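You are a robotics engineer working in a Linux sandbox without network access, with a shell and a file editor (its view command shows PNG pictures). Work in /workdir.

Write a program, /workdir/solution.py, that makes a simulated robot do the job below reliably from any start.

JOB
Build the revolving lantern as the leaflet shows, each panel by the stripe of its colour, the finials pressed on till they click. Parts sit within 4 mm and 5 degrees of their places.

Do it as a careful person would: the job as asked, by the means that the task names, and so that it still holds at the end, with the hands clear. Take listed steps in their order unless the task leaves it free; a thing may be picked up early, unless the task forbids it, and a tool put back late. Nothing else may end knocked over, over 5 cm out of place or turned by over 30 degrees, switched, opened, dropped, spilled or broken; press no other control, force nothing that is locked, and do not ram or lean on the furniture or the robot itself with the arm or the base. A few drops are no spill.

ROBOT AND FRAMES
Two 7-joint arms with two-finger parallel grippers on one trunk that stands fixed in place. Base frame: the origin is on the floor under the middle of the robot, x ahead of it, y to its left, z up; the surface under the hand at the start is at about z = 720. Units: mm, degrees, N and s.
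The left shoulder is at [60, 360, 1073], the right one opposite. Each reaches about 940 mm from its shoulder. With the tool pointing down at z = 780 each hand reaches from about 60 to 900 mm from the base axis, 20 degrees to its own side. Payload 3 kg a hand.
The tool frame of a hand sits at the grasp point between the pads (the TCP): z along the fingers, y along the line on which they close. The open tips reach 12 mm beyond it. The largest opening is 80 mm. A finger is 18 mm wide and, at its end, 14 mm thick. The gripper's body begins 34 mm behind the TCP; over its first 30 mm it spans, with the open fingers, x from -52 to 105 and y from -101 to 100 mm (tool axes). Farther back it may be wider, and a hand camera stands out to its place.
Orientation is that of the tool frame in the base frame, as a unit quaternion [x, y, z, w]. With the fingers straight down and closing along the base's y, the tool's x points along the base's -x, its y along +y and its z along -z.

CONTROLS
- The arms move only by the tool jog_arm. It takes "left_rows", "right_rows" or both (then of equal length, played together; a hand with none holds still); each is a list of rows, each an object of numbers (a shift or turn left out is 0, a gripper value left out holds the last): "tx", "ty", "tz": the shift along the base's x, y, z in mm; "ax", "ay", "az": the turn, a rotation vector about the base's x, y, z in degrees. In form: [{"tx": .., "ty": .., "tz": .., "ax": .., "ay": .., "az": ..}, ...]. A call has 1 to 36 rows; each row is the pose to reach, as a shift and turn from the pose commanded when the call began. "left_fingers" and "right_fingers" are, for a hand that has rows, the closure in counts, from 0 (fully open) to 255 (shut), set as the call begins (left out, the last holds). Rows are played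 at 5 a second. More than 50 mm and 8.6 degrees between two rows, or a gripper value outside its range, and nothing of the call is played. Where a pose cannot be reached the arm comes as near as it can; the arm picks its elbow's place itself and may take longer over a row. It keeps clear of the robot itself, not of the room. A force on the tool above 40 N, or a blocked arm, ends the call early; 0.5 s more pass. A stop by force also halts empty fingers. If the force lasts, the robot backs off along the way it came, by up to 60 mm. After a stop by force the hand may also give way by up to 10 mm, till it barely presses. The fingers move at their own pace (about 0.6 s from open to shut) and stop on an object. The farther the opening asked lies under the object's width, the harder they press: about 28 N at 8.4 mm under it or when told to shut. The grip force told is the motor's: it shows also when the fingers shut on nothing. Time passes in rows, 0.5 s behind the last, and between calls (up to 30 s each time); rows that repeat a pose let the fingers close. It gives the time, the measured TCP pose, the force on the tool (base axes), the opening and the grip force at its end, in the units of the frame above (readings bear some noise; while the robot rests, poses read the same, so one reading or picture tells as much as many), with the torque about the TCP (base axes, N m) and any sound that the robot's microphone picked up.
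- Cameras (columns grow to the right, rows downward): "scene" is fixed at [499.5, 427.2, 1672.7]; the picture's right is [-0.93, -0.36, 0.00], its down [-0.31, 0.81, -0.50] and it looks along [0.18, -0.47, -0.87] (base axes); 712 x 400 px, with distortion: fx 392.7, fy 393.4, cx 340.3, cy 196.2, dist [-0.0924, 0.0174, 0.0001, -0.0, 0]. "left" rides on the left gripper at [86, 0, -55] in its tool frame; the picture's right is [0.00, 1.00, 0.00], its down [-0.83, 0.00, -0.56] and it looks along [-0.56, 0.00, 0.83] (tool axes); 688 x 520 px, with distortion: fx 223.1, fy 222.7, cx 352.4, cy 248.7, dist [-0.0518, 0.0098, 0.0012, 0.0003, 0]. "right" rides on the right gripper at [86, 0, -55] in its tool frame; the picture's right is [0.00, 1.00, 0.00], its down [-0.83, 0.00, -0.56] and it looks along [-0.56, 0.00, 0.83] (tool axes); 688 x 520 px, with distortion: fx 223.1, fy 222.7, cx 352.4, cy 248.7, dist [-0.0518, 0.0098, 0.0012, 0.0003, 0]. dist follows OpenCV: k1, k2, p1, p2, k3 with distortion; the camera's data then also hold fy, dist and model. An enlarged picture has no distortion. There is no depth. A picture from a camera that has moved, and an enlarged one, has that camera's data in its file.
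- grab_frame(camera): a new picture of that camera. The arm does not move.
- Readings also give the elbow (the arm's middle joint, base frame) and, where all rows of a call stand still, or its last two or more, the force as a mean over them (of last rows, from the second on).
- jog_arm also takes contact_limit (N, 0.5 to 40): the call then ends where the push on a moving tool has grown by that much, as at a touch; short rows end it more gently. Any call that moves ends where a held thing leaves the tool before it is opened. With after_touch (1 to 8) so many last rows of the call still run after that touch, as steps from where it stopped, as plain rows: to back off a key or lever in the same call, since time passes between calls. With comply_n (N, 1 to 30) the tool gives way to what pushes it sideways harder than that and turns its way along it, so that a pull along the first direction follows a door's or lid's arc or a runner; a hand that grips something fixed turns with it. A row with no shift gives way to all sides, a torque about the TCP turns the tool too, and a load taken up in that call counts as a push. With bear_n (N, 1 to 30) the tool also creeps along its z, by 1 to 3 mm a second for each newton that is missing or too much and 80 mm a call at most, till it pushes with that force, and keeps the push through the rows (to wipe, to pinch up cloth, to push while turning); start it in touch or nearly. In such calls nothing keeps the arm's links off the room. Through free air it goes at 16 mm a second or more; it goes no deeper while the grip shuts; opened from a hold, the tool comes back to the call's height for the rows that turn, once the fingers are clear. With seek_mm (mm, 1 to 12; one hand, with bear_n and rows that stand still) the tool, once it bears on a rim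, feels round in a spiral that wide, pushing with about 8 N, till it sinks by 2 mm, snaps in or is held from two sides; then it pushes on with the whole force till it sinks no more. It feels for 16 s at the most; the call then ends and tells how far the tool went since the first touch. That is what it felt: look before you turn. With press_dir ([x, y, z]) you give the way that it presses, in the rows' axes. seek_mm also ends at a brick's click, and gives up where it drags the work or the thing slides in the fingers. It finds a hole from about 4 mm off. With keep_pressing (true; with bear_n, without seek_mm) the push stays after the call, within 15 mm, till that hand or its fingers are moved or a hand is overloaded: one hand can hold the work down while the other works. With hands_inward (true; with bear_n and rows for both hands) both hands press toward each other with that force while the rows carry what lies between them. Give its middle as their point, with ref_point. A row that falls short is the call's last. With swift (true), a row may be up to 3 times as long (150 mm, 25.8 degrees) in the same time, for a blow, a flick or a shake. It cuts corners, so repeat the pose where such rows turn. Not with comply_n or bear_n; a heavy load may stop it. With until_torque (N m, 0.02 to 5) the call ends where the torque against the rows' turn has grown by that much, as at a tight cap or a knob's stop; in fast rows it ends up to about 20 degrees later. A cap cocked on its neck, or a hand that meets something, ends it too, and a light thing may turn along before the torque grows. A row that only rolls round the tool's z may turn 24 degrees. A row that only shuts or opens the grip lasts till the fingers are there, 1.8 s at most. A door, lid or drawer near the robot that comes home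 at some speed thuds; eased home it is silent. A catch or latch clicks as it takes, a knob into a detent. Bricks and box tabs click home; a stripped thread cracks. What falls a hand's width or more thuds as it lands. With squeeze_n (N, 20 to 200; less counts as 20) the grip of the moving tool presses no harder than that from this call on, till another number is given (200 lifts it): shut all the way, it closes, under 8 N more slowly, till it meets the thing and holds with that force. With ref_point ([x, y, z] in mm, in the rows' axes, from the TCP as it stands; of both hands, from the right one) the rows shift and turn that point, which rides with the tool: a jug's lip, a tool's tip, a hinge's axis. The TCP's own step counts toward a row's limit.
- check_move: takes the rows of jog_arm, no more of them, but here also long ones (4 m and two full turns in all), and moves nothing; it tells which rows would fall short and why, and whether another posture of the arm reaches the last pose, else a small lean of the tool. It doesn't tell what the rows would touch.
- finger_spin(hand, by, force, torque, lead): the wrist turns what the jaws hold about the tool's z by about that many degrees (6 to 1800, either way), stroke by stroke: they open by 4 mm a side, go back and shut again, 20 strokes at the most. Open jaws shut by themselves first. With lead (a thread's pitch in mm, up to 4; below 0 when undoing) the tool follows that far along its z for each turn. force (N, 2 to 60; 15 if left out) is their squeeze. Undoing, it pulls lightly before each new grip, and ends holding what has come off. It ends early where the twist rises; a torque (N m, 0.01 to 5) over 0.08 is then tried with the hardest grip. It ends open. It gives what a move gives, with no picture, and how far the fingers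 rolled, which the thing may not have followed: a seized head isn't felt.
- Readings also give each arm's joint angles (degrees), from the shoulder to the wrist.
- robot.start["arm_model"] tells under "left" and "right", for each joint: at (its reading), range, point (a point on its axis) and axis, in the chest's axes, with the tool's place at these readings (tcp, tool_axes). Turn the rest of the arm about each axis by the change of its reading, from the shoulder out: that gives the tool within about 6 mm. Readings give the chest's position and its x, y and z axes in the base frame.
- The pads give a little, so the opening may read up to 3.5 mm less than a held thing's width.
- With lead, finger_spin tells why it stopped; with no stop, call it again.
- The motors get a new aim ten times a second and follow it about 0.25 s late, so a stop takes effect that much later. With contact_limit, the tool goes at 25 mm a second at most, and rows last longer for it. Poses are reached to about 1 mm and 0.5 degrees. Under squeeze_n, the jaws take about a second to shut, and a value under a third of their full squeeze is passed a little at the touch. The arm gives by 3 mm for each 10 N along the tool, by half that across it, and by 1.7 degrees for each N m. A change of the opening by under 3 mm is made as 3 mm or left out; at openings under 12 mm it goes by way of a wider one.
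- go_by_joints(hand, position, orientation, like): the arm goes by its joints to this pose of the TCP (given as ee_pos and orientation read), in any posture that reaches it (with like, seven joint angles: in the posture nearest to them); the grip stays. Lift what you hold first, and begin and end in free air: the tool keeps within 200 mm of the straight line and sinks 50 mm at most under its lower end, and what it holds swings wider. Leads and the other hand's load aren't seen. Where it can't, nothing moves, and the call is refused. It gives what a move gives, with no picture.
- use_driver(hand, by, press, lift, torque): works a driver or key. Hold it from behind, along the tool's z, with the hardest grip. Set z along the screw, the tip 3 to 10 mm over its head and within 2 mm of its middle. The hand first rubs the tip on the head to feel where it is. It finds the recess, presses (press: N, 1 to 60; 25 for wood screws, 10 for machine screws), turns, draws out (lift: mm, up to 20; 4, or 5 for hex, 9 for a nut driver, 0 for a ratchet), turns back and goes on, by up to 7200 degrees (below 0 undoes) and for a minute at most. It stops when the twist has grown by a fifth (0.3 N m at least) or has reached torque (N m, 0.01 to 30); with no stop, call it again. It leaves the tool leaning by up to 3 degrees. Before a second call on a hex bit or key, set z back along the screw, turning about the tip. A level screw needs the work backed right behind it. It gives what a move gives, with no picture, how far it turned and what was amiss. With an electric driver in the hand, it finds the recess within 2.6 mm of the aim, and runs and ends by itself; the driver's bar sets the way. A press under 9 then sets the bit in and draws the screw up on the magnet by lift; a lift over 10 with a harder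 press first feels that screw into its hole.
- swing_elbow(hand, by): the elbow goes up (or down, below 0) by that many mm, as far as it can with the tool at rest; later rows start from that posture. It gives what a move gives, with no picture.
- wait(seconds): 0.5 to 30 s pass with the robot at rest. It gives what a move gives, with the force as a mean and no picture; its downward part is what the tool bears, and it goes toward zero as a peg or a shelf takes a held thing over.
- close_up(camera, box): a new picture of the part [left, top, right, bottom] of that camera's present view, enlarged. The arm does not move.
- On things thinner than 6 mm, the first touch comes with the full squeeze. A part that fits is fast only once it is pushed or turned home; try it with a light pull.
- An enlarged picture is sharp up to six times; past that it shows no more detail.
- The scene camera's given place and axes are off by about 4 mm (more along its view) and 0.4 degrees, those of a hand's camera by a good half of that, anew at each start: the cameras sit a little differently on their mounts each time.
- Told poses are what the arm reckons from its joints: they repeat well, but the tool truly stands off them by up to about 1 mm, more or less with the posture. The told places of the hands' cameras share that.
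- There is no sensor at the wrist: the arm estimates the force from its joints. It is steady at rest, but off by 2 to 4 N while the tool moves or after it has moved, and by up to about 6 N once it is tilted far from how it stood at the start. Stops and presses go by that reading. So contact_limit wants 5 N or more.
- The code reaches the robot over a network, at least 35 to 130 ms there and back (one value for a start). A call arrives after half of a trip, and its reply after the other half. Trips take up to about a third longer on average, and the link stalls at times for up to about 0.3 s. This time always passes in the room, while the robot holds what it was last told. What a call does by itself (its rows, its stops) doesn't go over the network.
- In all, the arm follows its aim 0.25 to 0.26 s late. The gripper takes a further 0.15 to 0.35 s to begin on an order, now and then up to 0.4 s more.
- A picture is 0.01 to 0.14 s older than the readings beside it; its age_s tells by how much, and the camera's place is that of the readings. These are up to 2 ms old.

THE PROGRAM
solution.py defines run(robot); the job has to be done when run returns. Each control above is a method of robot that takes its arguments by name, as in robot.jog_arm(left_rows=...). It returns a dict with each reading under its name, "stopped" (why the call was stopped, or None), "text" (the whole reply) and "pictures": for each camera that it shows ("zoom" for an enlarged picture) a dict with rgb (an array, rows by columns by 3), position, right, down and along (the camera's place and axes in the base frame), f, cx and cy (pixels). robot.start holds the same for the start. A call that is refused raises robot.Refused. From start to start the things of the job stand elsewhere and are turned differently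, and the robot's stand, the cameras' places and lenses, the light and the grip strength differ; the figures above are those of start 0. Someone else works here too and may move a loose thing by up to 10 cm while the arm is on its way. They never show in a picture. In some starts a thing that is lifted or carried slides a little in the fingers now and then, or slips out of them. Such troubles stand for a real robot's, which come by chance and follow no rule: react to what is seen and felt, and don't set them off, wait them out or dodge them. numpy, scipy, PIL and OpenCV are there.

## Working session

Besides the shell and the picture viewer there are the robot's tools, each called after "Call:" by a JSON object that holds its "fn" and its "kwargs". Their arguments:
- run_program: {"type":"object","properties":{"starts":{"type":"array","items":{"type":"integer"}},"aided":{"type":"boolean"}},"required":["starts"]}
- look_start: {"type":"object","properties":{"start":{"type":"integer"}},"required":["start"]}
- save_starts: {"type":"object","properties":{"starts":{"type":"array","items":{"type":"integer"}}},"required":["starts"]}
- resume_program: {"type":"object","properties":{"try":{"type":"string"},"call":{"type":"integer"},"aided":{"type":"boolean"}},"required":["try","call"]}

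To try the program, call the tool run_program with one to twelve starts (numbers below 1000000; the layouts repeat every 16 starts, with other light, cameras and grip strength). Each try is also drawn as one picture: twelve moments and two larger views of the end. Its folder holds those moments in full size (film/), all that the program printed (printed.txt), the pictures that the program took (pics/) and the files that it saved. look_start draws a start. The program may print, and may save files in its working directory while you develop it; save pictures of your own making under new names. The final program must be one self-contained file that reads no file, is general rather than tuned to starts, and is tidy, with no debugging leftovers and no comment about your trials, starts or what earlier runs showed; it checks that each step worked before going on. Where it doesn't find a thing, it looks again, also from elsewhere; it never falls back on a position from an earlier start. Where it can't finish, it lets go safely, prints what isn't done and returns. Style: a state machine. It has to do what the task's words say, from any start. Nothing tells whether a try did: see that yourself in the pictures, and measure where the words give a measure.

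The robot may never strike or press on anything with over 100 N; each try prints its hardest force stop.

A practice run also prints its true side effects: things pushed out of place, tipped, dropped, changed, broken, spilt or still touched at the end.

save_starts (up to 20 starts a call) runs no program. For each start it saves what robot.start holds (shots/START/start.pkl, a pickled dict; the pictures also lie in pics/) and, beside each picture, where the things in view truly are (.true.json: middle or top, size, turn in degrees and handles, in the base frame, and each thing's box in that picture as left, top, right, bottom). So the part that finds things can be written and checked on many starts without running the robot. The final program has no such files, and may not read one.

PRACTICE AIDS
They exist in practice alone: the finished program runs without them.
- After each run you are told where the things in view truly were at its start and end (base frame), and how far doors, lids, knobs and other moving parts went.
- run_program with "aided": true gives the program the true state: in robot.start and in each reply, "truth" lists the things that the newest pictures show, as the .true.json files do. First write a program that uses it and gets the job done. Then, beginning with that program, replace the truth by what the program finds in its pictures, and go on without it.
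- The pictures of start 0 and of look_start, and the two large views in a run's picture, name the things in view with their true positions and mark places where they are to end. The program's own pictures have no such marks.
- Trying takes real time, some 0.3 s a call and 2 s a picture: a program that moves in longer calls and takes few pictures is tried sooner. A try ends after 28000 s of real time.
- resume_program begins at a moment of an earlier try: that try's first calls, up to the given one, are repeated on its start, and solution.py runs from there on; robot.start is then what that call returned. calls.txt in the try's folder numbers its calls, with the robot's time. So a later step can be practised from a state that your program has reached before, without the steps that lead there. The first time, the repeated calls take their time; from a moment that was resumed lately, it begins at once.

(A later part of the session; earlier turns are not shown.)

```bash
cd /workdir; cat src/c_parts.py
```

```text
# ----------------------------------------------------------------------------------------------
# The kinds of things. Each has its origin in the middle of its underside and z up its axis.
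# ----------------------------------------------------------------------------------------------
TABLE_TOP = 720.0
BOARD_THICKNESS = 12.0
BASE_HEIGHT = 28.0
POST_OFFSET = 58.0         # from the lantern's axis to a post's, along either side
WELL_OFFSET = 31.0
WELL_DEPTH = 6.0
TENON_LENGTH = 20.0
BAR_LENGTH = 120.0         # of the grooved part of a post
PEG_LENGTH = 18.0
SPINDLE_DEPTH = 21.0       # how far the spindle's foot sinks into the base
CAROUSEL_LIFT = 44.0       # how high the carousel's rim hangs over the base
CROWN_THICKNESS = 8.0
LEAFLET_SLOPE = 65.0
ANY, DARK, WHITE, RED, YELLOW, GOLD, WOOD, PALE = range(8)
CORNERS = [(1, 1), (-1, 1), (-1, -1), (1, -1)]


def edgelets(points, tangents, first, second, outward, colour):
    """Rows that each describe a short piece of an edge.

    It shows where just one of the faces with the normals first and second is turned to the eye.
    The colour lies on the side that outward points away from."""
    return np.hstack([np.broadcast_to(column, np.shape(points))
                      for column in (points, tangents, first, second, outward)]
                     + [np.full((len(points), 1), colour)])


def spaced(start, end, spacing):
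    start, end = np.array(start, float), np.array(end, float)
    count = max(1, round(np.linalg.norm(end - start) / spacing))
    return start + np.outer((np.arange(count) + 0.5) / count, end - start)


def box_edges(solid, spacing, colour):
    rows = []
    for along in range(3):
        tangent, one, other = np.roll(solid.frame[:3, :3].T, -along, 0)
        half = np.roll(solid.half, -along)
        for a, b in CORNERS:
            middle = solid.frame[:3, 3] + a * half[1] * one + b * half[2] * other
            points = spaced(middle - half[0] * tangent, middle + half[0] * tangent, spacing)
            rows.append(edgelets(points, tangent, a * one, b * other, a * one + b * other, colour))
    return np.vstack(rows)


def lathe_edges(profile, spacing, colour, facets=48):
    """The edges of a turned body whose profile runs up its outside as (radius, height)."""
    radial, rows = circle(facets), []
    around = np.cross(UP, radial)
    profile = np.array(profile, float)
    slopes = [unit(step) for step in np.diff(profile, axis=0)]
    normals = [radial * dh - UP * dr for dr, dh in slopes]
    before, after = (turn((0, 0, sign * 180 / facets)).T for sign in (-1, 1))
    for i, (dr, dh) in enumerate(slopes):
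        if abs(dh) > 0.1:
            rows += [edgelets(radial * r + UP * h, radial * dr + UP * dh, normals[i] @ before,
                              normals[i] @ after, normals[i], colour)
                     for r, h in spaced(profile[i], profile[i + 1], spacing)]
        if i and slopes[i - 1][0] * dh > slopes[i - 1][1] * dr:
            r, h = profile[i]
            rim = edgelets(radial * r + UP * h, around, normals[i - 1], normals[i],
                           normals[i - 1] + normals[i], colour)
            rows.append(rim[::max(1, round(spacing * facets / (6.3 * r)))])
    return np.vstack(rows)


def ring_mark(middle, radius, spacing, colour, facing=UP):
    """The border of a round patch or hole in a level face."""
    radial = circle(max(8, round(6.3 * radius / spacing)))
    return edgelets(middle + radius * radial, np.cross(UP, radial), facing, 0.0, radial, colour)


def frame_mark(middle, across, along, spacing, colour, inside=True):
    """The border of a rectangle with these half sides, seen from where their product points."""
    middle, across, along = (np.array(vector, float) for vector in (middle, across, along))
    facing = unit(np.cross(across, along))
    return np.vstack([edgelets(spaced(middle + out - side, middle + out + side, spacing),
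                               unit(side), facing, 0.0, unit(out) * (1 if inside else -1), colour)
                      for out, side in ((across, along), (-across, along),
                                        (along, across), (-along, across))])


def spots(colour, xs, ys, zs):
    """Rows of a point and the colour that shows there."""
    return np.array([(x, y, z, colour) for x in xs for y in ys for z in zs], float)


def ring_spots(colour, radius, height, count=8):
    return np.c_[circle(count) * radius + UP * height, np.full(count, colour)]


class Grip:
    """A way to hold a thing: the tool's pose in the thing's frame, and what speaks against it."""

    def __init__(self, tool, width, penalty):
        self.tool, self.width, self.penalty = tool, width, penalty


def grips(width, holds, leans, rolls=(0,), penalty=0.0):
    """Grips that close along the thing's y; each hold is a point for the pads and its penalty."""
    result = []
    for (point, extra), lean, roll, spin in itertools.product(holds, leans, rolls, (0, 180)):
        rotation = tool_rotation(0, lean, spin, roll)
        cost = penalty + extra + 0.05 * abs(lean) + 0.2 * abs(roll) + spin / 180
        if lean or not spin:
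            result.append(Grip(pose(point - PAD_MIDDLE * rotation[:, 2], rotation), width, cost))
    return result


class Kind:
    """What is known of a kind of thing.

    Turns tells how many turns about z leave it the same. It is sought where the colours of its
    inner spots show and those of its outer ones don't. Rests are its poses on a level support."""

    def __init__(self, name, solids, edges=(), turns=1, inner=(), outer=(), rests=None, ways=()):
        self.name, self.solids, self.turns = name, solids, turns
        self.is_round = turns > 4
        self.edges = np.vstack(edges) if edges else None
        self.inner = np.vstack(inner) if inner else None
        self.outer = np.vstack(outer) if outer else None
        self.rests = rests or [np.eye(4)]
        self.grips = sorted(ways, key=lambda grip: grip.penalty)
        self.symmetries = np.array([flat_pose(0, 0, 0, 360 * i / turns) for i in range(turns)])
        self.skin = np.vstack([solid.skin(max(6.0, solid.reach / 10)) for solid in solids])
        self.middle = (self.skin.min(0) + self.skin.max(0)) / 2
        self.radius = float(np.linalg.norm(self.skin - self.middle, axis=1).max())
        self.top = UP * self.skin[:, 2].max()

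    def twin(self, frame, like):
        """Of the poses in which it looks as at the frame, the one nearest to another."""
        relative = frame[:3, :3].T @ like[:3, :3]
        yaw = heading((relative[0, 0] + relative[1, 1], relative[1, 0] - relative[0, 1]))
        return frame @ flat_pose(0, 0, 0, yaw - (0 if self.is_round else wrapped(yaw, 360 / self.turns)))


def lying(radius, length, tilt=90.0):
    """The rest pose of a long thing on its side, with its middle over the origin."""
    return pose((-length / 2, 0, radius), turn((0, tilt, 0)))


def make_board():
    slab = box((-162, 162), (-421, 421), (0, BOARD_THICKNESS))
    return Kind("board", [slab], [frame_mark(UP * BOARD_THICKNESS, (162, 0, 0), (0, 421, 0), 20, PALE)],
                turns=2)


def make_leaflet():
    leaning = pose(rotation=turn((0, 90 - LEAFLET_SLOPE, 0)))
    sheet = box((0, 2), (-210, 210), (0, 297)).moved(leaning)
    backing = box((2, 40), (-210, 210), (0, 297)).moved(leaning)
    inner = spots(WHITE, [0], np.linspace(-200, 200, 9), (8, 40, 100))
    outer = np.vstack([spots(WHITE, [0], (-222, 222), (100, 150, 200)),
                       spots(WHITE, [-16], np.linspace(-200, 200, 9), [-6])])
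    for rows in (inner, outer):
        rows[:, :3] = apply(leaning, rows[:, :3])
    return Kind("leaflet", [sheet, backing], [box_edges(sheet, 15, WHITE)], 1, [inner], [outer])


def make_base():
    top = BASE_HEIGHT
    block = box((-80, 80), (-80, 80), (0, top))
    edges = [box_edges(block, 8, ANY), ring_mark(UP * top, 6.3, 3, DARK)]
    inner, outer = [], []
    for side in (-1, 1):
        edges += [frame_mark((71 * side, 0, top), (5, 0, 0), (0, 40, 0), 4, RED),
                  frame_mark((0, 71 * side, top), (40, 0, 0), (0, 5, 0), 4, YELLOW)]
        along = np.linspace(-34, 34, 5)
        inner += [spots(RED, [71 * side], along, [top]), spots(YELLOW, along, [71 * side], [top])]
        outer += [spots(RED, [50 * side], along, [top]), spots(YELLOW, along, [50 * side], [top])]
    edges += [frame_mark((POST_OFFSET * x, POST_OFFSET * y, top), (6.4, 0, 0), (0, 6.4, 0), 4, DARK)
              for x, y in CORNERS]
    ways = []
    for lean in (-20, -10, 0, 10, 20):
        lowest = turn((0, -lean, 0)) @ (-7 * np.sign(lean), 0, PAD_MIDDLE - FINGER_TIP)
        ways += grips(2 * WELL_OFFSET - 30, [(UP * (top - WELL_DEPTH) - lowest, 0)], [lean])
    return Kind("base", [block], edges, 2, inner, outer, None, ways)


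def make_tea_light():
    edges = [lathe_edges([(0, 0), (17.5, 0), (17.5, 17.4), (0, 17.4)], 4, WHITE),
             ring_mark(UP * 17.4, 17.5, 2.5, WHITE),
             lathe_edges([(2.4, 18), (3.5, 22), (3.6, 26), (2.7, 30.5), (1.4, 33), (0, 34)], 3, YELLOW)]
    holds = [((x, 0, h), abs(x) / 3 + abs(h - 16) / 3) for x in (0, -5, 5) for h in (16, 19)]
    ways = grips(35, holds, (-10, 0, 10, 15, 20, 25, 30, 35, 40), (0, -10, 10))
    ways += grips(35, [((x, 0, 12), 4) for x in (0, -4)], (45, 55, 65))
    return Kind("tea light", [cylinder(17.5, (0, 17.4)), cylinder(3, (17.4, 33))], edges, 36,
                [ring_spots(WHITE, 12, 14)], [ring_spots(WHITE, 27, 14)],
                [np.eye(4), lying(17.5, 18)], ways)


def make_spindle():
    edges = [lathe_edges([(0, 0), (5.2, 0), (6, 1), (6, 46), (3.8, 46), (3.8, 112), (0.7, 118),
                          (0, 118)], 3, WOOD)]
    heights = (34, 42, 58, 74, 90, 106)
    return Kind("spindle", [cylinder(6, (0, 46)), cylinder(3.8, (46, 113)), cylinder(1, (113, 118))],
                edges, 24, [spots(WOOD, [0], [0], heights)],
                [ring_spots(WOOD, 9, height, 4) for height in heights[2:]],
                [np.eye(4), lying(6, 118)],
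                grips(7.6, [((0, 0, 94), 0), ((-6.5, 0, 94), 6)], range(0, 71, 10)))


def make_carousel():
    edges = [lathe_edges([(0, 0), (28.5, 0), (28.5, 54), (0, 54)], 4, ANY),
             ring_mark(UP * 54, 28.5, 4, ANY), ring_mark(UP * 67.5, 5.9, 2, WOOD),
             lathe_edges([(6.3, 58), (6.3, 67)], 2, WOOD)]
    holds = [((x, 0, h), abs(x) / 2 + (h - 66) / 2) for x in (0, -4, 4) for h in (66.5, 68, 69.5)]
    return Kind("carousel", [cylinder(28.5, (0, 54.5)), cylinder(6.3, (54.5, 68))], edges, 36,
                [ring_spots(RED, 18, 54)], [ring_spots(RED, 40, 54)], [np.eye(4), lying(28.5, 56)],
                grips(12.8, holds, range(-10, 61, 10)))


def make_post():
    top = TENON_LENGTH + BAR_LENGTH
    bars = [box((2.5 * x, 9.5 * x), (2.5 * y, 9.5 * y), (TENON_LENGTH, top)) for x, y in CORNERS]
    tenon = box((-6, 6), (-6, 6), (0, TENON_LENGTH))
    core = box((-5, 5), (-5, 5), (TENON_LENGTH, top))
    end = top + PEG_LENGTH
    edges = [box_edges(bar, 5, WOOD) for bar in bars] + [
        box_edges(tenon, 3, WOOD), lathe_edges([(4.1, top), (4.1, end - 3), (2.45, end), (0, end)], 3, WOOD)]
    heights = (40, 80, 120, 136)
    return Kind("post", bars + [tenon, core, cylinder(4.1, (top, end))], edges, 4,
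                [spots(WOOD, (-5, 5), (-5, 5), heights)],
                [ring_spots(WOOD, 22, height, 6) for height in heights[1:]],
                [np.eye(4), lying(9.5, end)],
                grips(19, [((0, 0, 127), 0), ((-4, 0, 127), 4)], range(0, 71, 10)))


def make_panel(name, colour):
    sheet = box((-52, 52), (-1.5, 1.5), (0, 118))
    edges = [box_edges(sheet, 5, WOOD)]
    edges += [frame_mark((0, 1.5 * side, 59), (-42.5 * side, 0, 0), (0, 0, 50), 8, colour)
              for side in (-1, 1)]
    inner = [spots(colour, (-31, 31), [0], (30, 44, 76, 92)), spots(colour, (-16, 0, 16), [0], [100])]
    outer = [spots(colour, (-60, 60), [0], (44, 76, 100)), spots(colour, (-30, 0, 30), [0], [128]),
             spots(colour, (-30, 0, 30), (-14, 14), [104])]
    holds = [((x, 0, h), abs(x) / 15 + (h - 109) / 2) for x in (0, -20, 20, 38) for h in (109, 113)]
    return Kind(name, [sheet], edges, 2, inner, outer, None, grips(3, holds, (0, 5, 10, 20, 30, 40)))


def make_crown():
    top = CROWN_THICKNESS
    beams = [box((-73, 73), (47, 73), (0, top)).moved(flat_pose(0, 0, 0, 90 * i)) for i in range(4)]
    edges = [box_edges(box((-73, 73), (-73, 73), (0, top)), 6, RED),
             frame_mark(UP * top, (47, 0, 0), (0, 47, 0), 6, RED, inside=False)]
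    edges += [ring_mark((POST_OFFSET * x, POST_OFFSET * y, top), 5.8, 4, ANY) for x, y in CORNERS]
    along = (-40, 0, 40)
    inner = [spots(RED, along, (-60, 60), [top]), spots(RED, (-60, 60), along, [top]),
             spots(RED, (-68, 68), (-68, 68), [top])]
    outer = [spots(RED, along, (-84, 84), [top]), spots(RED, (-84, 84), along, [top]),
             spots(RED, (-34, 34), (-34, 0, 34), [top])]
    holds = [((0, y, h), (h - 7) / 2) for y in (-60, 60) for h in (7, 11.3)]
    return Kind("crown", beams, edges, 4, inner, outer, None, grips(26, holds, range(0, 41, 10)))


def make_finial():
    profile = [(0, 0), (7.5, 0), (8.1, 0.6), (8.3, 11.3), (8.7, 14.5), (8, 17), (7.1, 19), (5.8, 21),
               (3.5, 23), (1.2, 24.5), (0, 24.7)]
    holds = [((x, 0, h), abs(x) / 4 + (h - 15) / 2) for x in (0, -4.5, 4.5) for h in (15, 18)]
    ways = grips(18, holds, range(0, 91, 5))
    for skew, width in ((0, 18), (-25, 21), (25, 21), (90, 25)):
        across = pose((0, 0, 13), turn((0, -90, 0)) @ turn((0, 0, skew)))
        ways += [Grip(across @ grip.tool, width, grip.penalty)
                 for grip in grips(width, [(4 * UP, 4 + min(abs(skew), 2))], (-25, -12, 0, 12, 25))]
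    return Kind("finial", [cylinder(8.1, (0, 17)), cylinder(5, (17, 22)), cylinder(1, (22, 25))],
                [lathe_edges(profile, 1.5, GOLD)], 36, [spots(YELLOW, (-3, 3), (-3, 3), (6, 14))],
                [ring_spots(YELLOW, 19, 10)], [np.eye(4), lying(8.2, 25, 87)], ways)


BOARD, LEAFLET, BASE = make_board(), make_leaflet(), make_base()
TEA_LIGHT, SPINDLE, CAROUSEL = make_tea_light(), make_spindle(), make_carousel()
POST, CROWN, FINIAL = make_post(), make_crown(), make_finial()
RED_PANEL, YELLOW_PANEL = make_panel("red panel", RED), make_panel("yellow panel", YELLOW)
RAILS = Kind("rails", [box((-40, 40), (2 * side, 11 * side), (0, 19)) for side in (-1, 1)])
BATTENS = Kind("battens", [box((-95, 95), (28 * side, 47 * side), (0, 8)) for side in (-1, 1)])
RACK = Kind("rack", [cylinder(28, (0, 20))])
TABLE = box((300, 1500), (-1200, 1200), (TABLE_TOP - 200, TABLE_TOP))


class Thing:
    """A thing on the table, where it was last seen or put."""

    def __init__(self, kind, frame):
        self.kind, self.pose = kind, frame
        self.views = []                # good pictures of it where it is now
        self.support = None            # the thing that it leans on
        self.sunk = 0.0                # how far it has to be lifted to come free
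        self.in_doubt = False          # whether it may be somewhere else

    def middle(self):
        return apply(self.pose, self.kind.middle)

    def skin(self):
        return apply(self.pose, self.kind.skin)

    def solids(self):
        return [solid.moved(self.pose) for solid in self.kind.solids]
```

```bash
cd /workdir; cat src/d_vision.py src/b_arm.py
```

```text
# ----------------------------------------------------------------------------------------------
# Vision: things are sought by their colours, then measured by fitting their edges.
# ----------------------------------------------------------------------------------------------
BOARD_COLOUR = np.array([200.0, 180.0, 140.0])
TRACE = np.arange(-24, 25)     # the samples across an edge
GRID_STEP = 2.5


def camera_pose(picture):
    axes = np.array([picture["right"], picture["down"], picture["along"]], float).T
    left, _, right = np.linalg.svd(axes)
    return pose(picture["position"], left @ right)


def ramp(values, low, high):
    return np.clip((values - low) / (high - low), 0, 1)


def colour_share(rgb, colour, board):
    """How far pixels have a colour, judged against the board's colour in the same camera."""
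    logs = np.log((rgb + np.float32(4)) / (board + 4).astype(np.float32))
    light, red, yellow = logs[..., 0], logs[..., 0] - logs[..., 1], logs[..., 1] - logs[..., 2]
    if colour == DARK:
        return ramp(light, -0.5, -1.0)
    if colour == WHITE:
        return ramp(red + yellow, -0.07, -0.17) * ramp(light, -0.9, -0.5)
    if colour == RED:
        return ramp(red, 0.28, 0.48)
    if colour == YELLOW:
        return ramp(yellow, 0.45, 0.75) * ramp(red, 0.6, 0.4) * ramp(light, -1.7, -1.2)
    if colour == GOLD:
        return ramp(yellow, 0.35, 0.65)
    if colour == WOOD:
        return ramp(yellow, 0.13, 0.25) * ramp(yellow + 0.5 * light, 0.65, 0.4) * ramp(red, 0.6, 0.4)
    if colour == PALE:
        return ramp(np.abs(red), 0.09, 0.05) * ramp(np.abs(yellow), 0.16, 0.1)
    return np.ones_like(light)


class View:
    """A picture, the camera's pose for it, and the parts of the robot that may hide things."""

    def __init__(self, picture, hand, blockers):
        self.hand, self.blockers = hand, blockers
        self.told = camera_pose(picture)
        self.pose = self.told @ hand.mount_error
        self.focus, self.centre = picture["f"], np.array([picture["cx"], picture["cy"]])
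        self.rgb = cv2.GaussianBlur(np.asarray(picture["rgb"], np.uint8), (0, 0), 0.7)
        self.size = np.array(self.rgb.shape[1::-1])

    def project(self, points):
        """The pixels at which points show, and their depths."""
        local = (np.asarray(points) - self.pose[:3, 3]) @ self.pose[:3, :3]
        depth = np.maximum(local[..., 2], 1e-3)
        return self.centre + self.focus * local[..., :2] / depth[..., None], depth

    def shows(self, points, solids=(), border=4):
        pixels = self.project(points)[0]
        seen = ((pixels > border) & (pixels < self.size - border)).all(1)
        eye = self.pose[:3, 3]
        seen[seen] = ~hidden(eye, points[seen], self.blockers, 0.8)
        seen[seen] = ~hidden(eye, points[seen], solids, -0.6)
        return seen

    def sample(self, pixels):
        pixels = np.clip(pixels, -1e4, 1e4).astype(np.float32)
        return cv2.remap(self.rgb, pixels, None, cv2.INTER_LINEAR,
                         borderMode=cv2.BORDER_REPLICATE).astype(np.float32)

    def open_pixels(self, solids):
        """A mask of the pixels that neither the robot nor these solids cover."""
        mask = np.ones(self.rgb.shape[:2], np.uint8)
        for solid in self.blockers + solids:
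            pixels, depth = self.project(solid.outline(1.0))
            pixels = pixels[depth > 5]
            if len(pixels) > 2:
                cv2.fillConvexPoly(mask, cv2.convexHull(np.clip(pixels, -9e3, 9e3).astype(np.int32)), 0)
        return mask


class Trace:
    """What a view shows across the visible edgelets of a thing, out to a reach in mm."""

    def __init__(self, view, thing, solids, reach):
        self.view, self.thing = view, thing
        rows, eye = thing.kind.edges, view.pose[:3, 3]
        to_eye = apply(inverse(thing.pose), eye) - rows[:, :3]
        rows = rows[((rows[:, 6:9] * to_eye).sum(1) > 0) != ((rows[:, 9:12] * to_eye).sum(1) > 0)]
        points = apply(thing.pose, rows[:, :3])
        seen = view.shows(points, solids)
        self.count, self.visible = int(seen.sum()), seen.mean() if len(seen) else 0.0
        if not self.count:
            return
        rows, self.points = rows[seen], points[seen]
        tangents, outward = rows[:, 3:6] @ thing.pose[:3, :3].T, rows[:, 12:15] @ thing.pose[:3, :3].T
        across = np.cross(tangents, self.points - eye)
        across *= np.where((across * outward).sum(1) < 0, -1, 1)[:, None]
        self.across = across / (np.linalg.norm(across, axis=1, keepdims=True) + 1e-9)
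        pixels = view.project(self.points)[0]
        normals = self.across @ view.pose[:3, :2]
        normals /= np.linalg.norm(normals, axis=1, keepdims=True) + 1e-9
        moved = view.project(self.points + self.across)[0] - pixels
        self.grain = 1 / np.maximum((moved * normals).sum(1), 1e-3)       # mm to a pixel
        self.step = np.maximum(max(reach / 20, 0.13), 0.5 * self.grain)
        line = pixels[:, None] + normals[:, None] * np.outer(self.step / self.grain, TRACE)[..., None]
        along = normals[:, None, ::-1] * (1, -1)
        rgb = sum(view.sample(line + shift * along) for shift in (-3, -1, 1, 3)) / 4
        shade = np.sqrt(rgb / 255)
        self.strength = np.linalg.norm(shade[:, 6:-2] - shade[:, 2:-6], axis=2)
        inside = np.ones_like(self.strength)
        for colour in set(rows[:, 15].astype(int)) - {ANY}:
            which = rows[:, 15] == colour
            inside[which] = colour_share(rgb[which, :-8], colour, view.hand.board_colour)
        self.evidence = self.strength ** 2 / (self.strength ** 2 + 0.035 ** 2) * (0.3 + 0.7 * inside)

    def match(self, reach):
        """For each edgelet, how far out the likeliest edge lies, and how clear it is."""
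        before, middle, after = self.strength[:, :-2], self.strength[:, 1:-1], self.strength[:, 2:]
        places = np.outer(self.step, TRACE[5:-5])
        nearness = np.exp(-2 * (places / np.maximum(reach, 3 * self.grain)[:, None]) ** 2)
        peaks = self.evidence[:, 1:-1] * ((middle >= before) & (middle > after))
        best = np.arange(self.count), (peaks * np.sqrt(middle) * nearness).argmax(1)
        bend = np.minimum(before[best] - 2 * middle[best] + after[best], -1e-6)
        between_samples = np.clip(0.5 * (before[best] - after[best]) / bend, -0.5, 0.5)
        return places[best] + between_samples * self.step, peaks[best]

    def agreement(self):
        """The share of the edgelets that lie on an edge in the picture."""
        offsets, clearness = self.match(1.0)
        return float(np.mean(clearness * np.exp(-0.5 * offsets ** 2 / (0.35 ** 2 + self.grain ** 2))))


class Freedom:
    """A shift and a turn that a fit may find, with the spread that is expected of each."""

    def __init__(self, spread):
        self.spread, self.value = np.maximum(np.array(spread, float), 1e-3), np.zeros(6)

    def motion(self):
        return pose(self.value[:3], turn(self.value[3:]))


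class Fit:
    """Moves things and cameras, within the freedoms given, till their edges match the views."""

    def __init__(self, views, things, solids):
        self.views, self.things, self.solids, self.freedoms = views, things, solids, []
        for view in views:
            view.pose = view.told @ view.hand.mount_error
        self.starts = {item: item.pose for item in views + things}
        self.links = {item: [] for item in self.starts}

    def free(self, items, spread, frame=None):
        """Lets the items move as one in the axes of the frame, or each in its own."""
        freedom = Freedom(spread)
        self.freedoms.append(freedom)
        for item in items:
            self.links[item].append((freedom, item.pose if frame is None else frame))
        return freedom

    def free_views(self, views, shift, spin):
        """Lets each place of a camera be off by itself."""
        while views:
            same = [view for view in views if distance(view.told, views[0].told) < 0.5]
            self.free(same, [shift] * 3 + [spin] * 3)
            views = [view for view in views if view not in same]

    def update(self):
        for item, links in self.links.items():
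            item.pose = self.starts[item]
            for freedom, frame in links:
                item.pose = frame @ freedom.motion() @ inverse(frame) @ item.pose

    def values(self):
        return np.concatenate([freedom.value for freedom in self.freedoms])

    def adopt(self, values):
        for freedom, value in zip(self.freedoms, values.reshape(-1, 6)):
            freedom.value = value
        self.update()

    def traces(self, reach, things=None, views=None):
        solids = self.solids + [solid for thing in self.things for solid in thing.solids()]
        traces = [Trace(view, thing, solids, reach)
                  for view in views or self.views for thing in things or self.things]
        return [trace for trace in traces if trace.count > 3]

    def rates(self, trace, freedoms):
        """How far each edgelet moves outward for a unit of each of the freedoms' values."""
        rates = np.zeros((trace.count, len(freedoms), 6))
        for item, sign in ((trace.thing, 1), (trace.view, -1)):
            for freedom, frame in self.links[item]:
                if freedom in freedoms:
                    moments = np.radians(np.cross(trace.points - frame[:3, 3], trace.across))
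                    rates[:, freedoms.index(freedom)] += sign * np.hstack(
                        [trace.across @ frame[:3, :3], moments @ frame[:3, :3]])
        return rates.reshape(trace.count, -1)

    def search(self, freedom, reach, things=None, views=None):
        """Tries many values of one freedom, ever nearer to the best, and keeps that one."""
        traces = self.traces(reach, things, views)
        if not traces:
            return
        rates = np.vstack([self.rates(trace, [freedom]) / trace.step[:, None] for trace in traces])
        evidence = np.vstack([trace.evidence for trace in traces]).astype(np.float32)
        skip = 1 + len(rates) // 300
        rates, evidence = rates[::skip].astype(np.float32), np.pad(evidence[::skip], ((0, 0), (9, 9)))
        stiffness = rates.T @ rates / len(rates) / 9 ** 2 + np.diag(1 / freedom.spread ** 2)
        random, rows = np.random.default_rng(0), np.arange(len(rates))[:, None]
        shape, best = np.linalg.cholesky(np.linalg.inv(stiffness)).T, np.zeros((1, 6))
        for scale, blur, keep in ((1, 2.5, 24), (0.4, 1.8, 12), (0.2, 1.2, 6), (0.1, 0.8, 1)):
            trials = best[random.integers(len(best), size=500)]
            trials = np.vstack([best, trials + scale * random.normal(size=(500, 6)) @ shape])
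            places = rates @ trials.T.astype(np.float32) + evidence.shape[1] / 2
            smooth = cv2.GaussianBlur(evidence, (15, 1), blur)
            scores = smooth[rows, np.clip(places, 0, smooth.shape[1] - 1).astype(int)].mean(0)
            scores -= 0.004 * (((trials + freedom.value) / freedom.spread) ** 2).sum(1)
            best = trials[np.argsort(-scores)[:keep]]
        freedom.value = freedom.value + best[0]
        self.update()

    def refine(self, reaches=(2.5, 1.5, 1.0), things=None):
        """Draws the edgelets onto the nearest edges, by robust least squares."""
        spreads = np.concatenate([freedom.spread for freedom in self.freedoms])
        for reach in reaches:
            traces = self.traces(reach, things)
            if not traces:
                return
            rates = np.vstack([self.rates(trace, self.freedoms) for trace in traces])
            offsets, weights = np.hstack([trace.match(reach) for trace in traces])
            grain = np.concatenate([trace.grain for trace in traces])
            weights *= np.concatenate([np.full(trace.count, min(1, 50 / trace.count))
                                       for trace in traces]) / (0.15 ** 2 + (0.5 * grain) ** 2)
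            values = self.values()
            change = np.zeros_like(values)
            for share in (1.0, 0.6, 0.4, 0.3):
                misses = (offsets - rates @ change) / np.maximum(share * reach, 1.2 * grain)
                weighted = rates.T * weights / (1 + misses ** 2) ** 2
                change = np.linalg.solve(weighted @ rates + np.diag(spreads ** -2),
                                         weighted @ offsets - values / spreads ** 2)
            self.adopt(values + change)

    def quality(self, thing, views=None):
        """How well the thing's edges agree with the views: from 0 to 1."""
        traces = self.traces(1.0, [thing], views)
        seen = sum(trace.visible for trace in traces)
        return sum(trace.visible * trace.agreement() for trace in traces) / (seen + 0.05)


class ColourMap:
    """How far the views agree that a colour shows at the points of level grids over a region."""

    def __init__(self, views, covered, low, high):
        self.views, self.low = views, np.array(low, float)
        self.shape = tuple(np.ceil((np.array(high) - low) / GRID_STEP).astype(int))
        self.masks = [view.open_pixels(covered) for view in views]
        self.levels = {}

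    def warped(self, view, image, height):
        """An image of the view as it lies on the grid at a height."""
        grid = np.c_[(0, GRID_STEP, 0), (GRID_STEP, 0, 0), np.r_[self.low, height] - view.pose[:3, 3]]
        local = view.pose[:3, :3].T @ grid
        matrix = np.vstack([view.focus * local[:2] + np.outer(view.centre, local[2]), local[2]])
        flat = cv2.warpPerspective(image, matrix, self.shape[::-1],
                                   flags=cv2.INTER_LINEAR | cv2.WARP_INVERSE_MAP)
        depth = local[2, 2] + np.add.outer(local[2, 1] * np.arange(self.shape[0]),
                                           local[2, 0] * np.arange(self.shape[1]))
        return flat * (depth > 20)[..., None]

    def prepare(self, wanted):
        """Works out the grids for pairs of a colour and a height."""
        sums = {key: 0.0 for key in wanted if key not in self.levels}
        for colour in {colour for colour, _ in sums}:
            for view, mask in zip(self.views, self.masks):
                share = colour_share(view.rgb, colour, view.hand.board_colour)
                image = cv2.blur(np.dstack([share * mask, mask]).astype(np.float32), (3, 3))
                for key in sums:
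                    if key[0] == colour:
                        sums[key] = sums[key] + self.warped(view, image, key[1])
        self.levels.update({key: total[..., 0] / (total[..., 1] + 0.3) for key, total in sums.items()})

    def shown(self, rows, frame):
        """The mean share of some spots' colours, with the frame's origin at each grid point."""
        points = apply(frame, rows[:, :3])
        keys = [(int(colour), 4 * round(z / 4)) for colour, z in zip(rows[:, 3], points[:, 2])]
        self.prepare(keys)
        total = np.zeros(self.shape, np.float32)
        for key, offset in zip(keys, (points[:, :2] / GRID_STEP).round().astype(int)):
            here, there = (tuple(slice(max(0, sign * by), max(0, size + min(0, sign * by)))
                                 for by, size in zip(offset, self.shape)) for sign in (-1, 1))
            total[here] += self.levels[key][there]
        return total / len(rows)

    def candidates(self, kind, rests, heights, count):
        """The likeliest poses of a kind in one of its rests, best first, with their scores."""
        frames = []
        for rest, height in itertools.product(rests, heights):
            period = 360 / kind.turns if rest[2, 2] > 0.9 else 360
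            stride = np.clip(400 / kind.radius, 3, 45)
            frames += [flat_pose(0, 0, height, yaw) @ rest for yaw in np.arange(0, period, stride)]
        self.prepare([(int(row[3]), 4 * round(apply(frame, row[:3])[2] / 4)) for frame in frames
                      for row in np.vstack([kind.inner, kind.outer])])
        best, which = np.zeros(self.shape, np.float32), np.zeros(self.shape, int)
        for i, frame in enumerate(frames):
            score = self.shown(kind.inner, frame) - 0.8 * self.shown(kind.outer, frame)
            which[score > best] = i
            best = np.maximum(best, score)
        found = []
        while len(found) < count and best.max() > 0.15:
            cell = np.unravel_index(best.argmax(), self.shape)
            place = np.r_[self.low + GRID_STEP * np.array(cell), 0]
            found.append((shifted(frames[which[cell]], place), float(best[cell])))
            cv2.circle(best, (int(cell[1]), int(cell[0])), round(14 / GRID_STEP), 0, -1)
        return found


# ----------------------------------------------------------------------------------------------
# The shape and the kinematics of an arm.
# ----------------------------------------------------------------------------------------------
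FINGER_TIP = 12.0          # how far the pads reach beyond the TCP
PAD_MIDDLE = 3.0           # where the middle of the pads lies along the tool
WRIST_BACK = 207.0         # from the TCP back to the level of the wrist
WRIST_ASIDE = 88.0         # from the tool's axis to the middle of the wrist
WRIST_REACH = 715.0        # from the shoulder to the wrist, a little short of full stretch
PALM = [box((-17, 17), (-98, 98), (-44, -34)), box((-23, 23), (-101, 101), (-68, -42)),
        box((-29, 29), (-104, 101), (-100, -68)), box((-52, -28), (-14, 14), (-83, -41)),
        box((28, 55), (-7, 7), (-96, -70)), box((55, 75), (-7, 7), (-84, -58)),
        cylinder(45, (-160, -106)), box((-36, 36), (20, 88), (-148, -106)),
        box((-12, 12), (-106, -30), (-116, -100))]
CAMERA_BODY = box((72, 107), (-21, 21), (-77, -38))
PALM_SKIN = np.vstack([solid.skin(9.0) for solid in PALM + [CAMERA_BODY]])
PALM_SKIN = PALM_SKIN[np.min([solid.gap(PALM_SKIN) for solid in PALM], 0) > -1.0]
PALM_CORNERS = PALM_SKIN[np.unique((PALM_SKIN @ np.vstack([circle(16) + z * UP for z in (0.3, 0.8, 2)]).T).argmax(0))]


def finger_solids(opening):
    """Both fingers in the tool frame, at an opening."""
    sections = [(9, (0, 14), (-6, 8)), (7, (0, 14), (8, FINGER_TIP)), (9.5, (7, 20), (-15, -6)),
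                (10, (11, 26), (-34, -15))]
    return [box((-half, half), side * (opening / 2 + np.array(y)), z)
            for side in (-1, 1) for half, y, z in sections]


FINGER_SKIN = np.vstack([solid.skin(5.0) for solid in finger_solids(0.2)])


def finger_skin(opening):
    return FINGER_SKIN + np.outer(np.sign(FINGER_SKIN[:, 1]), (0, opening / 2, 0))


class Kinematics:
    """Joint angles to poses and back, for many postures at once."""

    def __init__(self, start, hand):
        model = start["arm_model"][hand]
        chest = pose(start["chest position"], np.array(start["chest axes"], float).T)
        self.zero = np.array(model["at"], float)
        self.limits = np.array(model["range"], float)
        self.points = apply(chest, model["point"])
        self.axes = np.array([chest[:3, :3] @ unit(axis) for axis in model["axis"]])
        axes = Rotation.from_matrix(np.array(model["tool_axes"], float).T).as_matrix()
        self.tool = chest @ pose(model["tcp"], axes)
        self.shoulder = self.points[1]
        self.side = math.copysign(1.0, self.shoulder[1])
        self.crosses = np.array([np.cross(np.eye(3), axis) for axis in self.axes])

    def forward(self, joints):
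        """Tool poses, and a point on and the direction of each joint's axis."""
        angles = np.radians(np.atleast_2d(joints) - self.zero)
        rotation, shift = np.tile(np.eye(3), (len(angles), 1, 1)), np.zeros((len(angles), 3))
        points, axes = [], []
        for i, cross in enumerate(self.crosses):
            points.append(rotation @ self.points[i] + shift)
            axes.append(rotation @ self.axes[i])
            angle = angles[:, i, None, None]
            rotation = rotation @ (np.eye(3) + np.sin(angle) * cross
                                   + (1 - np.cos(angle)) * (cross @ cross))
            shift = points[-1] - rotation @ self.points[i]
        moved = np.tile(np.eye(4), (len(angles), 1, 1))
        moved[:, :3, :3], moved[:, :3, 3] = rotation, shift
        return moved @ self.tool, np.stack(points, 1), np.stack(axes, 1)

    def slack(self, tools):
        """How much farther the arm could stretch at tool poses, at best."""
        way = tools[..., :3, 3] - WRIST_BACK * tools[..., :3, 2] - self.shoulder
        along = (way * tools[..., :3, 2]).sum(-1)
        across = np.sqrt(np.maximum((way * way).sum(-1) - along ** 2, 0.0))
        return WRIST_REACH - np.hypot(along, across - WRIST_ASIDE)

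    def within_reach(self, tool):
        """The tool pose, drawn level towards the shoulder as far as the reach needs."""
        for _ in range(6):
            inward = unit((self.shoulder - tool[:3, 3]) * (1, 1, 0))
            tool = shifted(tool, inward * max(0.0, 6.0 - self.slack(tool)))
        return tool

    def solve(self, targets, seeds, rounds=40, settle=0.0):
        """Joints for each target from its seed, and whether the target is reached.

        With settle, the spare joint motion leads the elbow up and away from the joints' ends."""
        joints, scale = np.array(seeds, float), 300.0
        low, high = self.limits[:, 0] + 4, self.limits[:, 1] - 4
        low[3] = 33.0
        for count in range(rounds + 1):
            tools, points, axes = self.forward(joints)
            twist = targets[:, :3, :3] @ tools[:, :3, :3].transpose(0, 2, 1)
            twist = Rotation.from_matrix(twist).as_rotvec()
            error = np.c_[(targets[:, :3, 3] - tools[:, :3, 3]) / scale, twist]
            size = np.linalg.norm(error, axis=1)
            if count == rounds or (not settle and size.max() < 5e-4):
                return joints, size < 4e-3
            jacobian = np.concatenate(
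                [np.cross(axes, tools[:, None, :3, 3] - points) / scale, axes], 2)
            pull = np.zeros_like(joints)
            if settle and count < rounds - 8:
                pull = -settle * ((joints - (low + high) / 2) / (high - low) * 2) ** 5
                pull[:, 2] -= 0.3 * settle * np.radians(joints[:, 2])
            error *= np.minimum(1, 0.5 / (size + 1e-9))[:, None]
            error -= np.einsum("nji,nj->ni", jacobian, pull)
            gram = jacobian.transpose(0, 2, 1) @ jacobian + 1e-3 * np.eye(6)
            step = (jacobian @ np.linalg.solve(gram, error[..., None]))[..., 0] + pull
            step *= np.minimum(1, 0.5 / (np.abs(step).max(1) + 1e-9))[:, None]
            joints = np.clip(joints + np.degrees(step), low, high)

    def postures(self, target, near=None):
        """The distinct comfortable postures that reach a tool pose."""
        swing = -self.side * heading(target[:3, 3] - self.shoulder)
        seeds = [(swing, 40, 0, 85, wrist, bend, last) for last in (-150, -45, 60)
                 for wrist, bend in ((0, 45), (80, 40), (-80, 40), (0, -10))]
        seeds = ([] if near is None else [near]) + seeds
        joints, reached = self.solve(np.tile(target, (len(seeds), 1, 1)), seeds, settle=0.6)
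        found = []
        for posture in joints[reached]:
            upright = abs(posture[2]) < 75 and posture[1] > -45
            if upright and all(np.abs(posture - other).max() > 25 for other in found):
                found.append(posture)
        return found

    def follow(self, joints, waypoints):
        """The postures along straight moves through the waypoints, or None if out of reach."""
        path, start = [np.array(joints, float)], self.forward(joints)[0][0]
        for end in waypoints:
            steps = max(1, math.ceil(max(distance(start, end) / 30, angle_between(start, end) / 8)))
            for step in range(1, steps + 1):
                joints, reached = self.solve(between(start, end, step / steps)[None], path[-1:], 12)
                if not reached[0] or np.abs(joints[0] - path[-1]).max() > 30:
                    return None
                path.append(joints[0])
            start = end

    def balls(self, joints):
        """Balls that cover the arm from the elbow to the hand: their middles and radii."""
        tools, points, axes = self.forward(joints)
        wrist, elbow, across = points[:, 4], points[:, 3], -axes[:, 5]
        back = axes[:, 4] * np.sign(((elbow - wrist) * axes[:, 4]).sum(1))[:, None]
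        along = tools[:, :3, 2]
        neck = tools[:, :3, 3] - WRIST_BACK * along
        rods = [(neck - 50 * along, neck + 50 * along, 47, 5), (neck - 8 * across, wrist, 50, 4),
                (wrist - 8 * across, wrist + 80 * across, 52, 4),
                (wrist + 90 * across + 50 * back, wrist + 70 * across + 160 * back, 42, 4),
                (wrist + 40 * across + 190 * back, wrist + 240 * back, 58, 2),
                (wrist + 290 * back, elbow, 75, 3)]
        middles = [a + (b - a) * share for a, b, _, count in rods
                   for share in np.linspace(0, 1, count)]
        radii = [radius for _, _, radius, count in rods for _ in range(count)]
        return np.stack(middles, 1), np.array(radii, float)
```

```bash
cd /workdir; cat dev/hooks.py dev/replay.py dev/sum.py dev/state.py dev/resume.py; ls runs/018_start16; tail -30 runs/018_start16/log.txt | cut -c1-220
```

```text
import pickle as _pk, time as _tm, os as _os
np.set_printoptions(suppress=True, precision=1, linewidth=250)
def _overlay(view,things,solids):
    im=view.rgb.copy()
    for t in things:
        if t.kind.edges is None:continue
        tr=Trace(view,t,solids,1.0)
        if not tr.count:continue
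        off,cl=tr.match(1.0);g=cl*np.exp(-.5*off**2/(.35**2+tr.grain**2))
        for p,q in zip(view.project(tr.points)[0],g): cv2.circle(im,(int(p[0]*16),int(p[1]*16)),24,(0,255,0) if q>.4 else (0,80,255),-1,cv2.LINE_AA,4)
    return im
class _Logged:
    def __init__(s,r): s.r=r;s.start=r.start;s.Refused=r.Refused;s.n=0;s.f=open('replies.pkl','wb');_pk.dump(r.start,s.f);s.t=0
    def __getattr__(s,name):
        def f(**k):
            try: reply=getattr(s.r,name)(**k)
            except s.r.Refused as e:
                _pk.dump((name,k,str(e)),s.f);raise
            s.n+=1;s.t=reply.get('time_s',s.t)
            slim=dict(reply);slim['pictures']={c:{a:b for a,b in p.items() if a!='rgb'} for c,p in reply.get('pictures',{}).items()}
            _pk.dump((name,k,slim),s.f);s.f.flush()
            if reply.get('stopped') or reply.get('heard'): _LOG.write('   #%d %s stopped=%.70s heard=%s\n'%(s.n,name,reply.get('stopped'),reply.get('heard')))
            return reply
        return f
_LOG=None
def _note(self,what,thing=None,views=(),things=None,plan=None,reply=None,**k):
    n=getattr(self.robot,'n',0);B=self.origin[:3,3] if self.origin is not None else 0
    if what=='state':
        if k['name'] in('recover','unblock','finish','push_back'):_LOG.write('#%d %s\n'%(n,k['name']))
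        return
    out=['#%d'%n,what]
    if thing is not None and what in('task','find','aside'): out+=[thing.kind.name,thing.middle()-B,'tilt %.0f'%tilt_of(thing.pose)]
    if plan: out+=[plan.hand.name,'c%.1f'%plan.cost,'to',plan.place.frame[:3,3]-B,'tilt %.0f'%tilt_of(plan.place.frame),'z',plan.pick.tool[:3,2]*10,plan.place.tool[:3,2]*10,'t=%.0f real=%.0f cpu=%.0f'%(self.robot.t,_tm.time()-_T0,_tm.process_time())]
    for a,b in k.items(): out+=[a,'%.2f'%b if isinstance(b,float) else b]
    if reply is not None: out+=['F',np.array(reply[self.task.hand.name+'_ft_force'])]
    _LOG.write(' '.join(map(str,out))+'\n');_LOG.flush()
    if views:
        _os.makedirs('ov',exist_ok=True)
        cv2.imwrite('ov/%03d_%s.jpg'%(n,what),np.hstack([cv2.resize(_overlay(v,things or [thing],self.solids()+thing.solids()),(800,600),interpolation=cv2.INTER_AREA) for v in views])[...,::-1])
Scene.note=_note
def run(robot):
    global _LOG,_T0
    _LOG=open('log.txt','w');_T0=_tm.time();_p=print
    globals()['print']=lambda *a:(_p(*a),_LOG.write('#%d PRINT %s\n'%(job.robot.n,' '.join(map(str,a)))),_LOG.flush())
    job=Job(_Logged(robot));job.run();_LOG.write('end t=%.0f real=%.0f cpu=%.0f\n'%(job.robot.t,_tm.time()-_T0,_tm.process_time()));_LOG.close()
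import os;os.environ['OMP_NUM_THREADS']=os.environ['OPENBLAS_NUM_THREADS']='1'
import pickle,glob,sys,time,json,cv2,numpy as np
np.set_printoptions(suppress=True,precision=1,linewidth=200)
class Stop(BaseException):pass
def records(run):
    f=open(f'/workdir/runs/{run}/replies.pkl','rb');out=[]
    try:
        while True:out.append(pickle.load(f))
    except EOFError:return out
class Replay:
    class Refused(Exception):pass
    def __init__(s,run,until):
        s.run=run;r=records(run);s.start=r[0];s.rec=r[1:];s.i=0;s.n=0;s.until=until;s.t=0;s.files=sorted(glob.glob(f'/workdir/runs/{run}/pics/*_zoom.png'),key=lambda f:int(f.split('/')[-1].split('_')[0]))
        k=sum(x[0]=='close_up' and not isinstance(x[2],str) for x in s.rec);s.files=s.files[len(s.files)-k:]
    def __getattr__(s,name):
        def f(**k):
            if s.n>=s.until or s.i>=len(s.rec):raise Stop()
            nm,kk,reply=s.rec[s.i];s.i+=1
            if nm!=name:print('diverged at',s.n,nm,name);raise Stop()
            if isinstance(reply,str):raise s.Refused(reply)
            s.n+=1
            if name=='close_up':reply['pictures']['zoom']['rgb']=cv2.imread(s.files.pop(0))[...,::-1].copy()
            return reply
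        return f
def replay(run,until,note=None,fresh=False):
    """gives (job, namespace) as they were after call `until`"""
    src=open(f'/workdir/runs/{run}/solution.py').read();src=src[:src.index('import pickle as _pk')]
    if fresh:src=''.join(open(f).read() for f in sorted(glob.glob('/workdir/src/*.py')))
    G={};exec(compile(src,'sol','exec'),G);G['print']=lambda *a:None
    if note:G['Scene'].note=note
    sp=f'/workdir/runs/{run}/state.pkl'
    if os.path.exists(sp):
        G['_pk']=pickle;exec(open('/workdir/dev/resume.py').read().replace('/workdir/state.pkl',sp).replace("_pk.dump(st,open('state.pkl','wb'))","pass"),G)
    job=G['Job'](Replay(run,until))
    try:job.run()
    except Stop:pass
    return job,G
# python dev/sum.py 017 [-v] : short report of the runs with that number
import glob,sys,re,os
for d in sorted(glob.glob(f'/workdir/runs/{sys.argv[1]}*')):
    if not os.path.exists(d+'/log.txt'):continue
    L=open(d+'/log.txt').read().splitlines();print('==',os.path.basename(d),L[-1][:90]);task='';ins=[];q=[]
    for l in L:
        w=l.split()
        if len(w)<2:continue
        show=False
        if w[1]=='task':task=re.sub(r' z \[.*','',l);show='tilt 12' in task or w[2]=='base' or float(re.search(r' c([\d.]+)',l)[1])>14
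        elif w[1]=='inspect':ins.append((float(w[3]),float(w[5])));show=ins[-1][0]>3.5 or ins[-1][1]>4.5
        elif w[1]=='gauge':q.append(float(w[3]));own=[float(x) for x in re.search(r'own \[(.*?)\]',l)[1].split()];show=float(w[3])<.45 or float(w[5])<.5 or max(map(abs,own))>4.5
        elif w[1]=='confirm':m=[float(x) for x in re.search(r'moved \[(.*?)\]',l)[1].split()];show=float(w[3])<.45 or max(map(abs,m))>3
        elif w[1]=='enter':show=float(w[3])<2.5
        elif w[1]=='lower':m=[float(x) for x in re.search(r'left \[(.*?)\]',l)[1].split()];show=m[2]>2.5
        elif w[1]=='aside':show=float(re.search(r' q ([\d.]+)',l)[1])<.5
        elif w[1]=='press':show='False' in l
        elif w[1] in('PRINT','push','unblock'):show=True
        elif w[1]=='jog_arm':show='heard=snap' not in l and ('heard=None' not in l or 'as much as' not in l and 'changed by' not in l)
        elif w[1]=='find':show=bool(task)
        if show:
            if task and w[1]!='task':print(' ',re.sub(r'\s+',' ',task))
            print('  ' if w[1]=='task' else '    ',re.sub(r'\s+',' ',task if w[1]=='task' else l)[:170]);task=' ' if w[1]!='task' or show else task
            if task==' ':task=type('S',(str,),{'__bool__':lambda s:False})('') if 0 else ''
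    if ins:print('   tasks',sum(' task ' in l for l in L),'snaps',sum('heard=snap' in l for l in L),'max off %.1f turned %.1f'%(max(i[0] for i in ins),max(i[1] for i in ins)),'min q %.2f'%min(q))
# python dev/state.py RUN CALL : saves the job's state after that call to /workdir/state.pkl
exec(open('/workdir/dev/replay.py').read())
run,n=sys.argv[1],int(sys.argv[2])
job,G=replay(run,n)
T=job.things
st=dict(start=job.robot.start,things=[(t.kind.name,t.pose,T.index(t.support) if t.support else None) for t in T],
 seats=[T.index(s.thing) if s.thing else None for s in job.seats],origin=job.origin,site=job.site,
 hands=[(h.mount_error,h.board_colour,h.aim) for h in job.hands],n=n,last=job.robot.rec[job.robot.i-1][2])
st['last']['pictures']={}
pickle.dump(st,open('/workdir/state.pkl','wb'));print('saved',run,n,[t.kind.name for t in job.lantern()])

_Job=Job
def Job(robot):
    st=_pk.load(open('/workdir/state.pkl','rb'));_pk.dump(st,open('state.pkl','wb'));now=robot.start;robot.start=st['start'];robot.n=st['n']
    job=_Job(robot);K={k.name:k for k in list(globals().values()) if isinstance(k,Kind)}
    job.things=T=[Thing(K[n],p) for n,p,_ in st['things']]
    for t,(_,_,s) in zip(T,st['things']):t.support=None if s is None else T[s]
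    for seat,i in zip(job.seats,st['seats']):seat.thing=None if i is None else T[i]
    job.base,job.board=job.every(BASE)[0],job.every(BOARD)[0];job.origin,job.site=st['origin'],st['site']
    for h,(m,c,a) in zip(job.hands,st['hands']):h.read(now if h.name+'_ee_pos' in now else st['last']);h.mount_error,h.board_colour,h.aim=m,c,a
    job.first=job.choose
    return job
calls.txt
film
film.png
log.txt
ov
pics
printed.txt
replies.pkl
solution.py
#614 find finial [ 93.8 -72.9  -2.8] tilt 87 score 0.25 quality 0.05
#614 find finial [ 87.6 -91.8  -2.8] tilt 87 score 0.25 quality 0.09
#625 find finial [113. -45.   9.] tilt 87 score 0.29 quality 0.08
#625 find finial [107.6 -62.6  -2.8] tilt 87 score 0.26 quality 0.18
#625 find finial [  93.  -123.1    9.2] tilt 87 score 0.20 quality 0.09
#625 find finial [ 89.4 -94.1   9.1] tilt 87 score 0.20 quality 0.05
#625 find finial [ 90.  -81.7   9.1] tilt 87 score 0.19 quality 0.05
#636 find finial [112.9 -47.8   9. ] tilt 87 score 0.22 quality 0.08
#636 find finial [107.6 -64.4  -3. ] tilt 87 score 0.18 quality 0.17
#636 PRINT Trouble: a finial is lost.
#636 recover
#645 find finial [ 90.  -74.1  -2.8] tilt 87 score 0.46 quality 0.04
#645 find finial [ 91.2 -59.6   9.2] tilt 87 score 0.32 quality 0.08
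#645 find finial [109.  -84.9   9.2] tilt 87 score 0.23 quality 0.07
#645 find finial [ 38.3 106.7  13.1] tilt 0 score 0.19 quality 0.02
#645 find finial [ 29.9 120.   -2.8] tilt 87 score 0.16 quality 0.01
#654 find finial [  98.7 -113.6    9.4] tilt 87 score 0.34 quality 0.11
#654 find finial [  90.5 -136.7   -2.8] tilt 87 score 0.31 quality 0.19
#654 find finial [ 93.1 -70.7  -2.8] tilt 87 score 0.26 quality 0.05
#654 find finial [  92.4 -101.8   -2.8] tilt 87 score 0.26 quality 0.02
#654 find finial [  90.5 -137.9   -3.1] tilt 87 score 0.23 quality 0.48
#654 task finial [-183.   108.4   13.2] tilt 0 right c2.0 to [ 59.6  58.7 155.6] tilt 0 z [ 1.9  2.8 -9.4] [ 2.2  2.7 -9.4] t=1086 real=2463 cpu=208
#656 confirm quality 0.88 moved [-0.3  0.2  0.1]
#658 grip width 16.50 off [-0.5  0.7 -0.1]
   #660 jog_arm stopped=None heard=thud
#663 gauge q 0.75 fq 0.67 own [-1.2 -0.9  1.8 -0.7  0.4  0.6] whole [-0.8 -1.8  0.8  0. ]
#667 gauge q 0.80 fq 0.40 own [ 0.6  0.1 -1.1  0.2  0.3 -0.2] whole [ 1.  -0.  -0.1  0.4]
#667 PRINT Trouble: the lantern isn't where it was.
#667 recover
#677 gauge q 0.83 fq 0.76 own [ 1.5  0.5 -0.7  0.4  0.5 -0.4] whole [-0.1  0.2  0.  -0. ]
```

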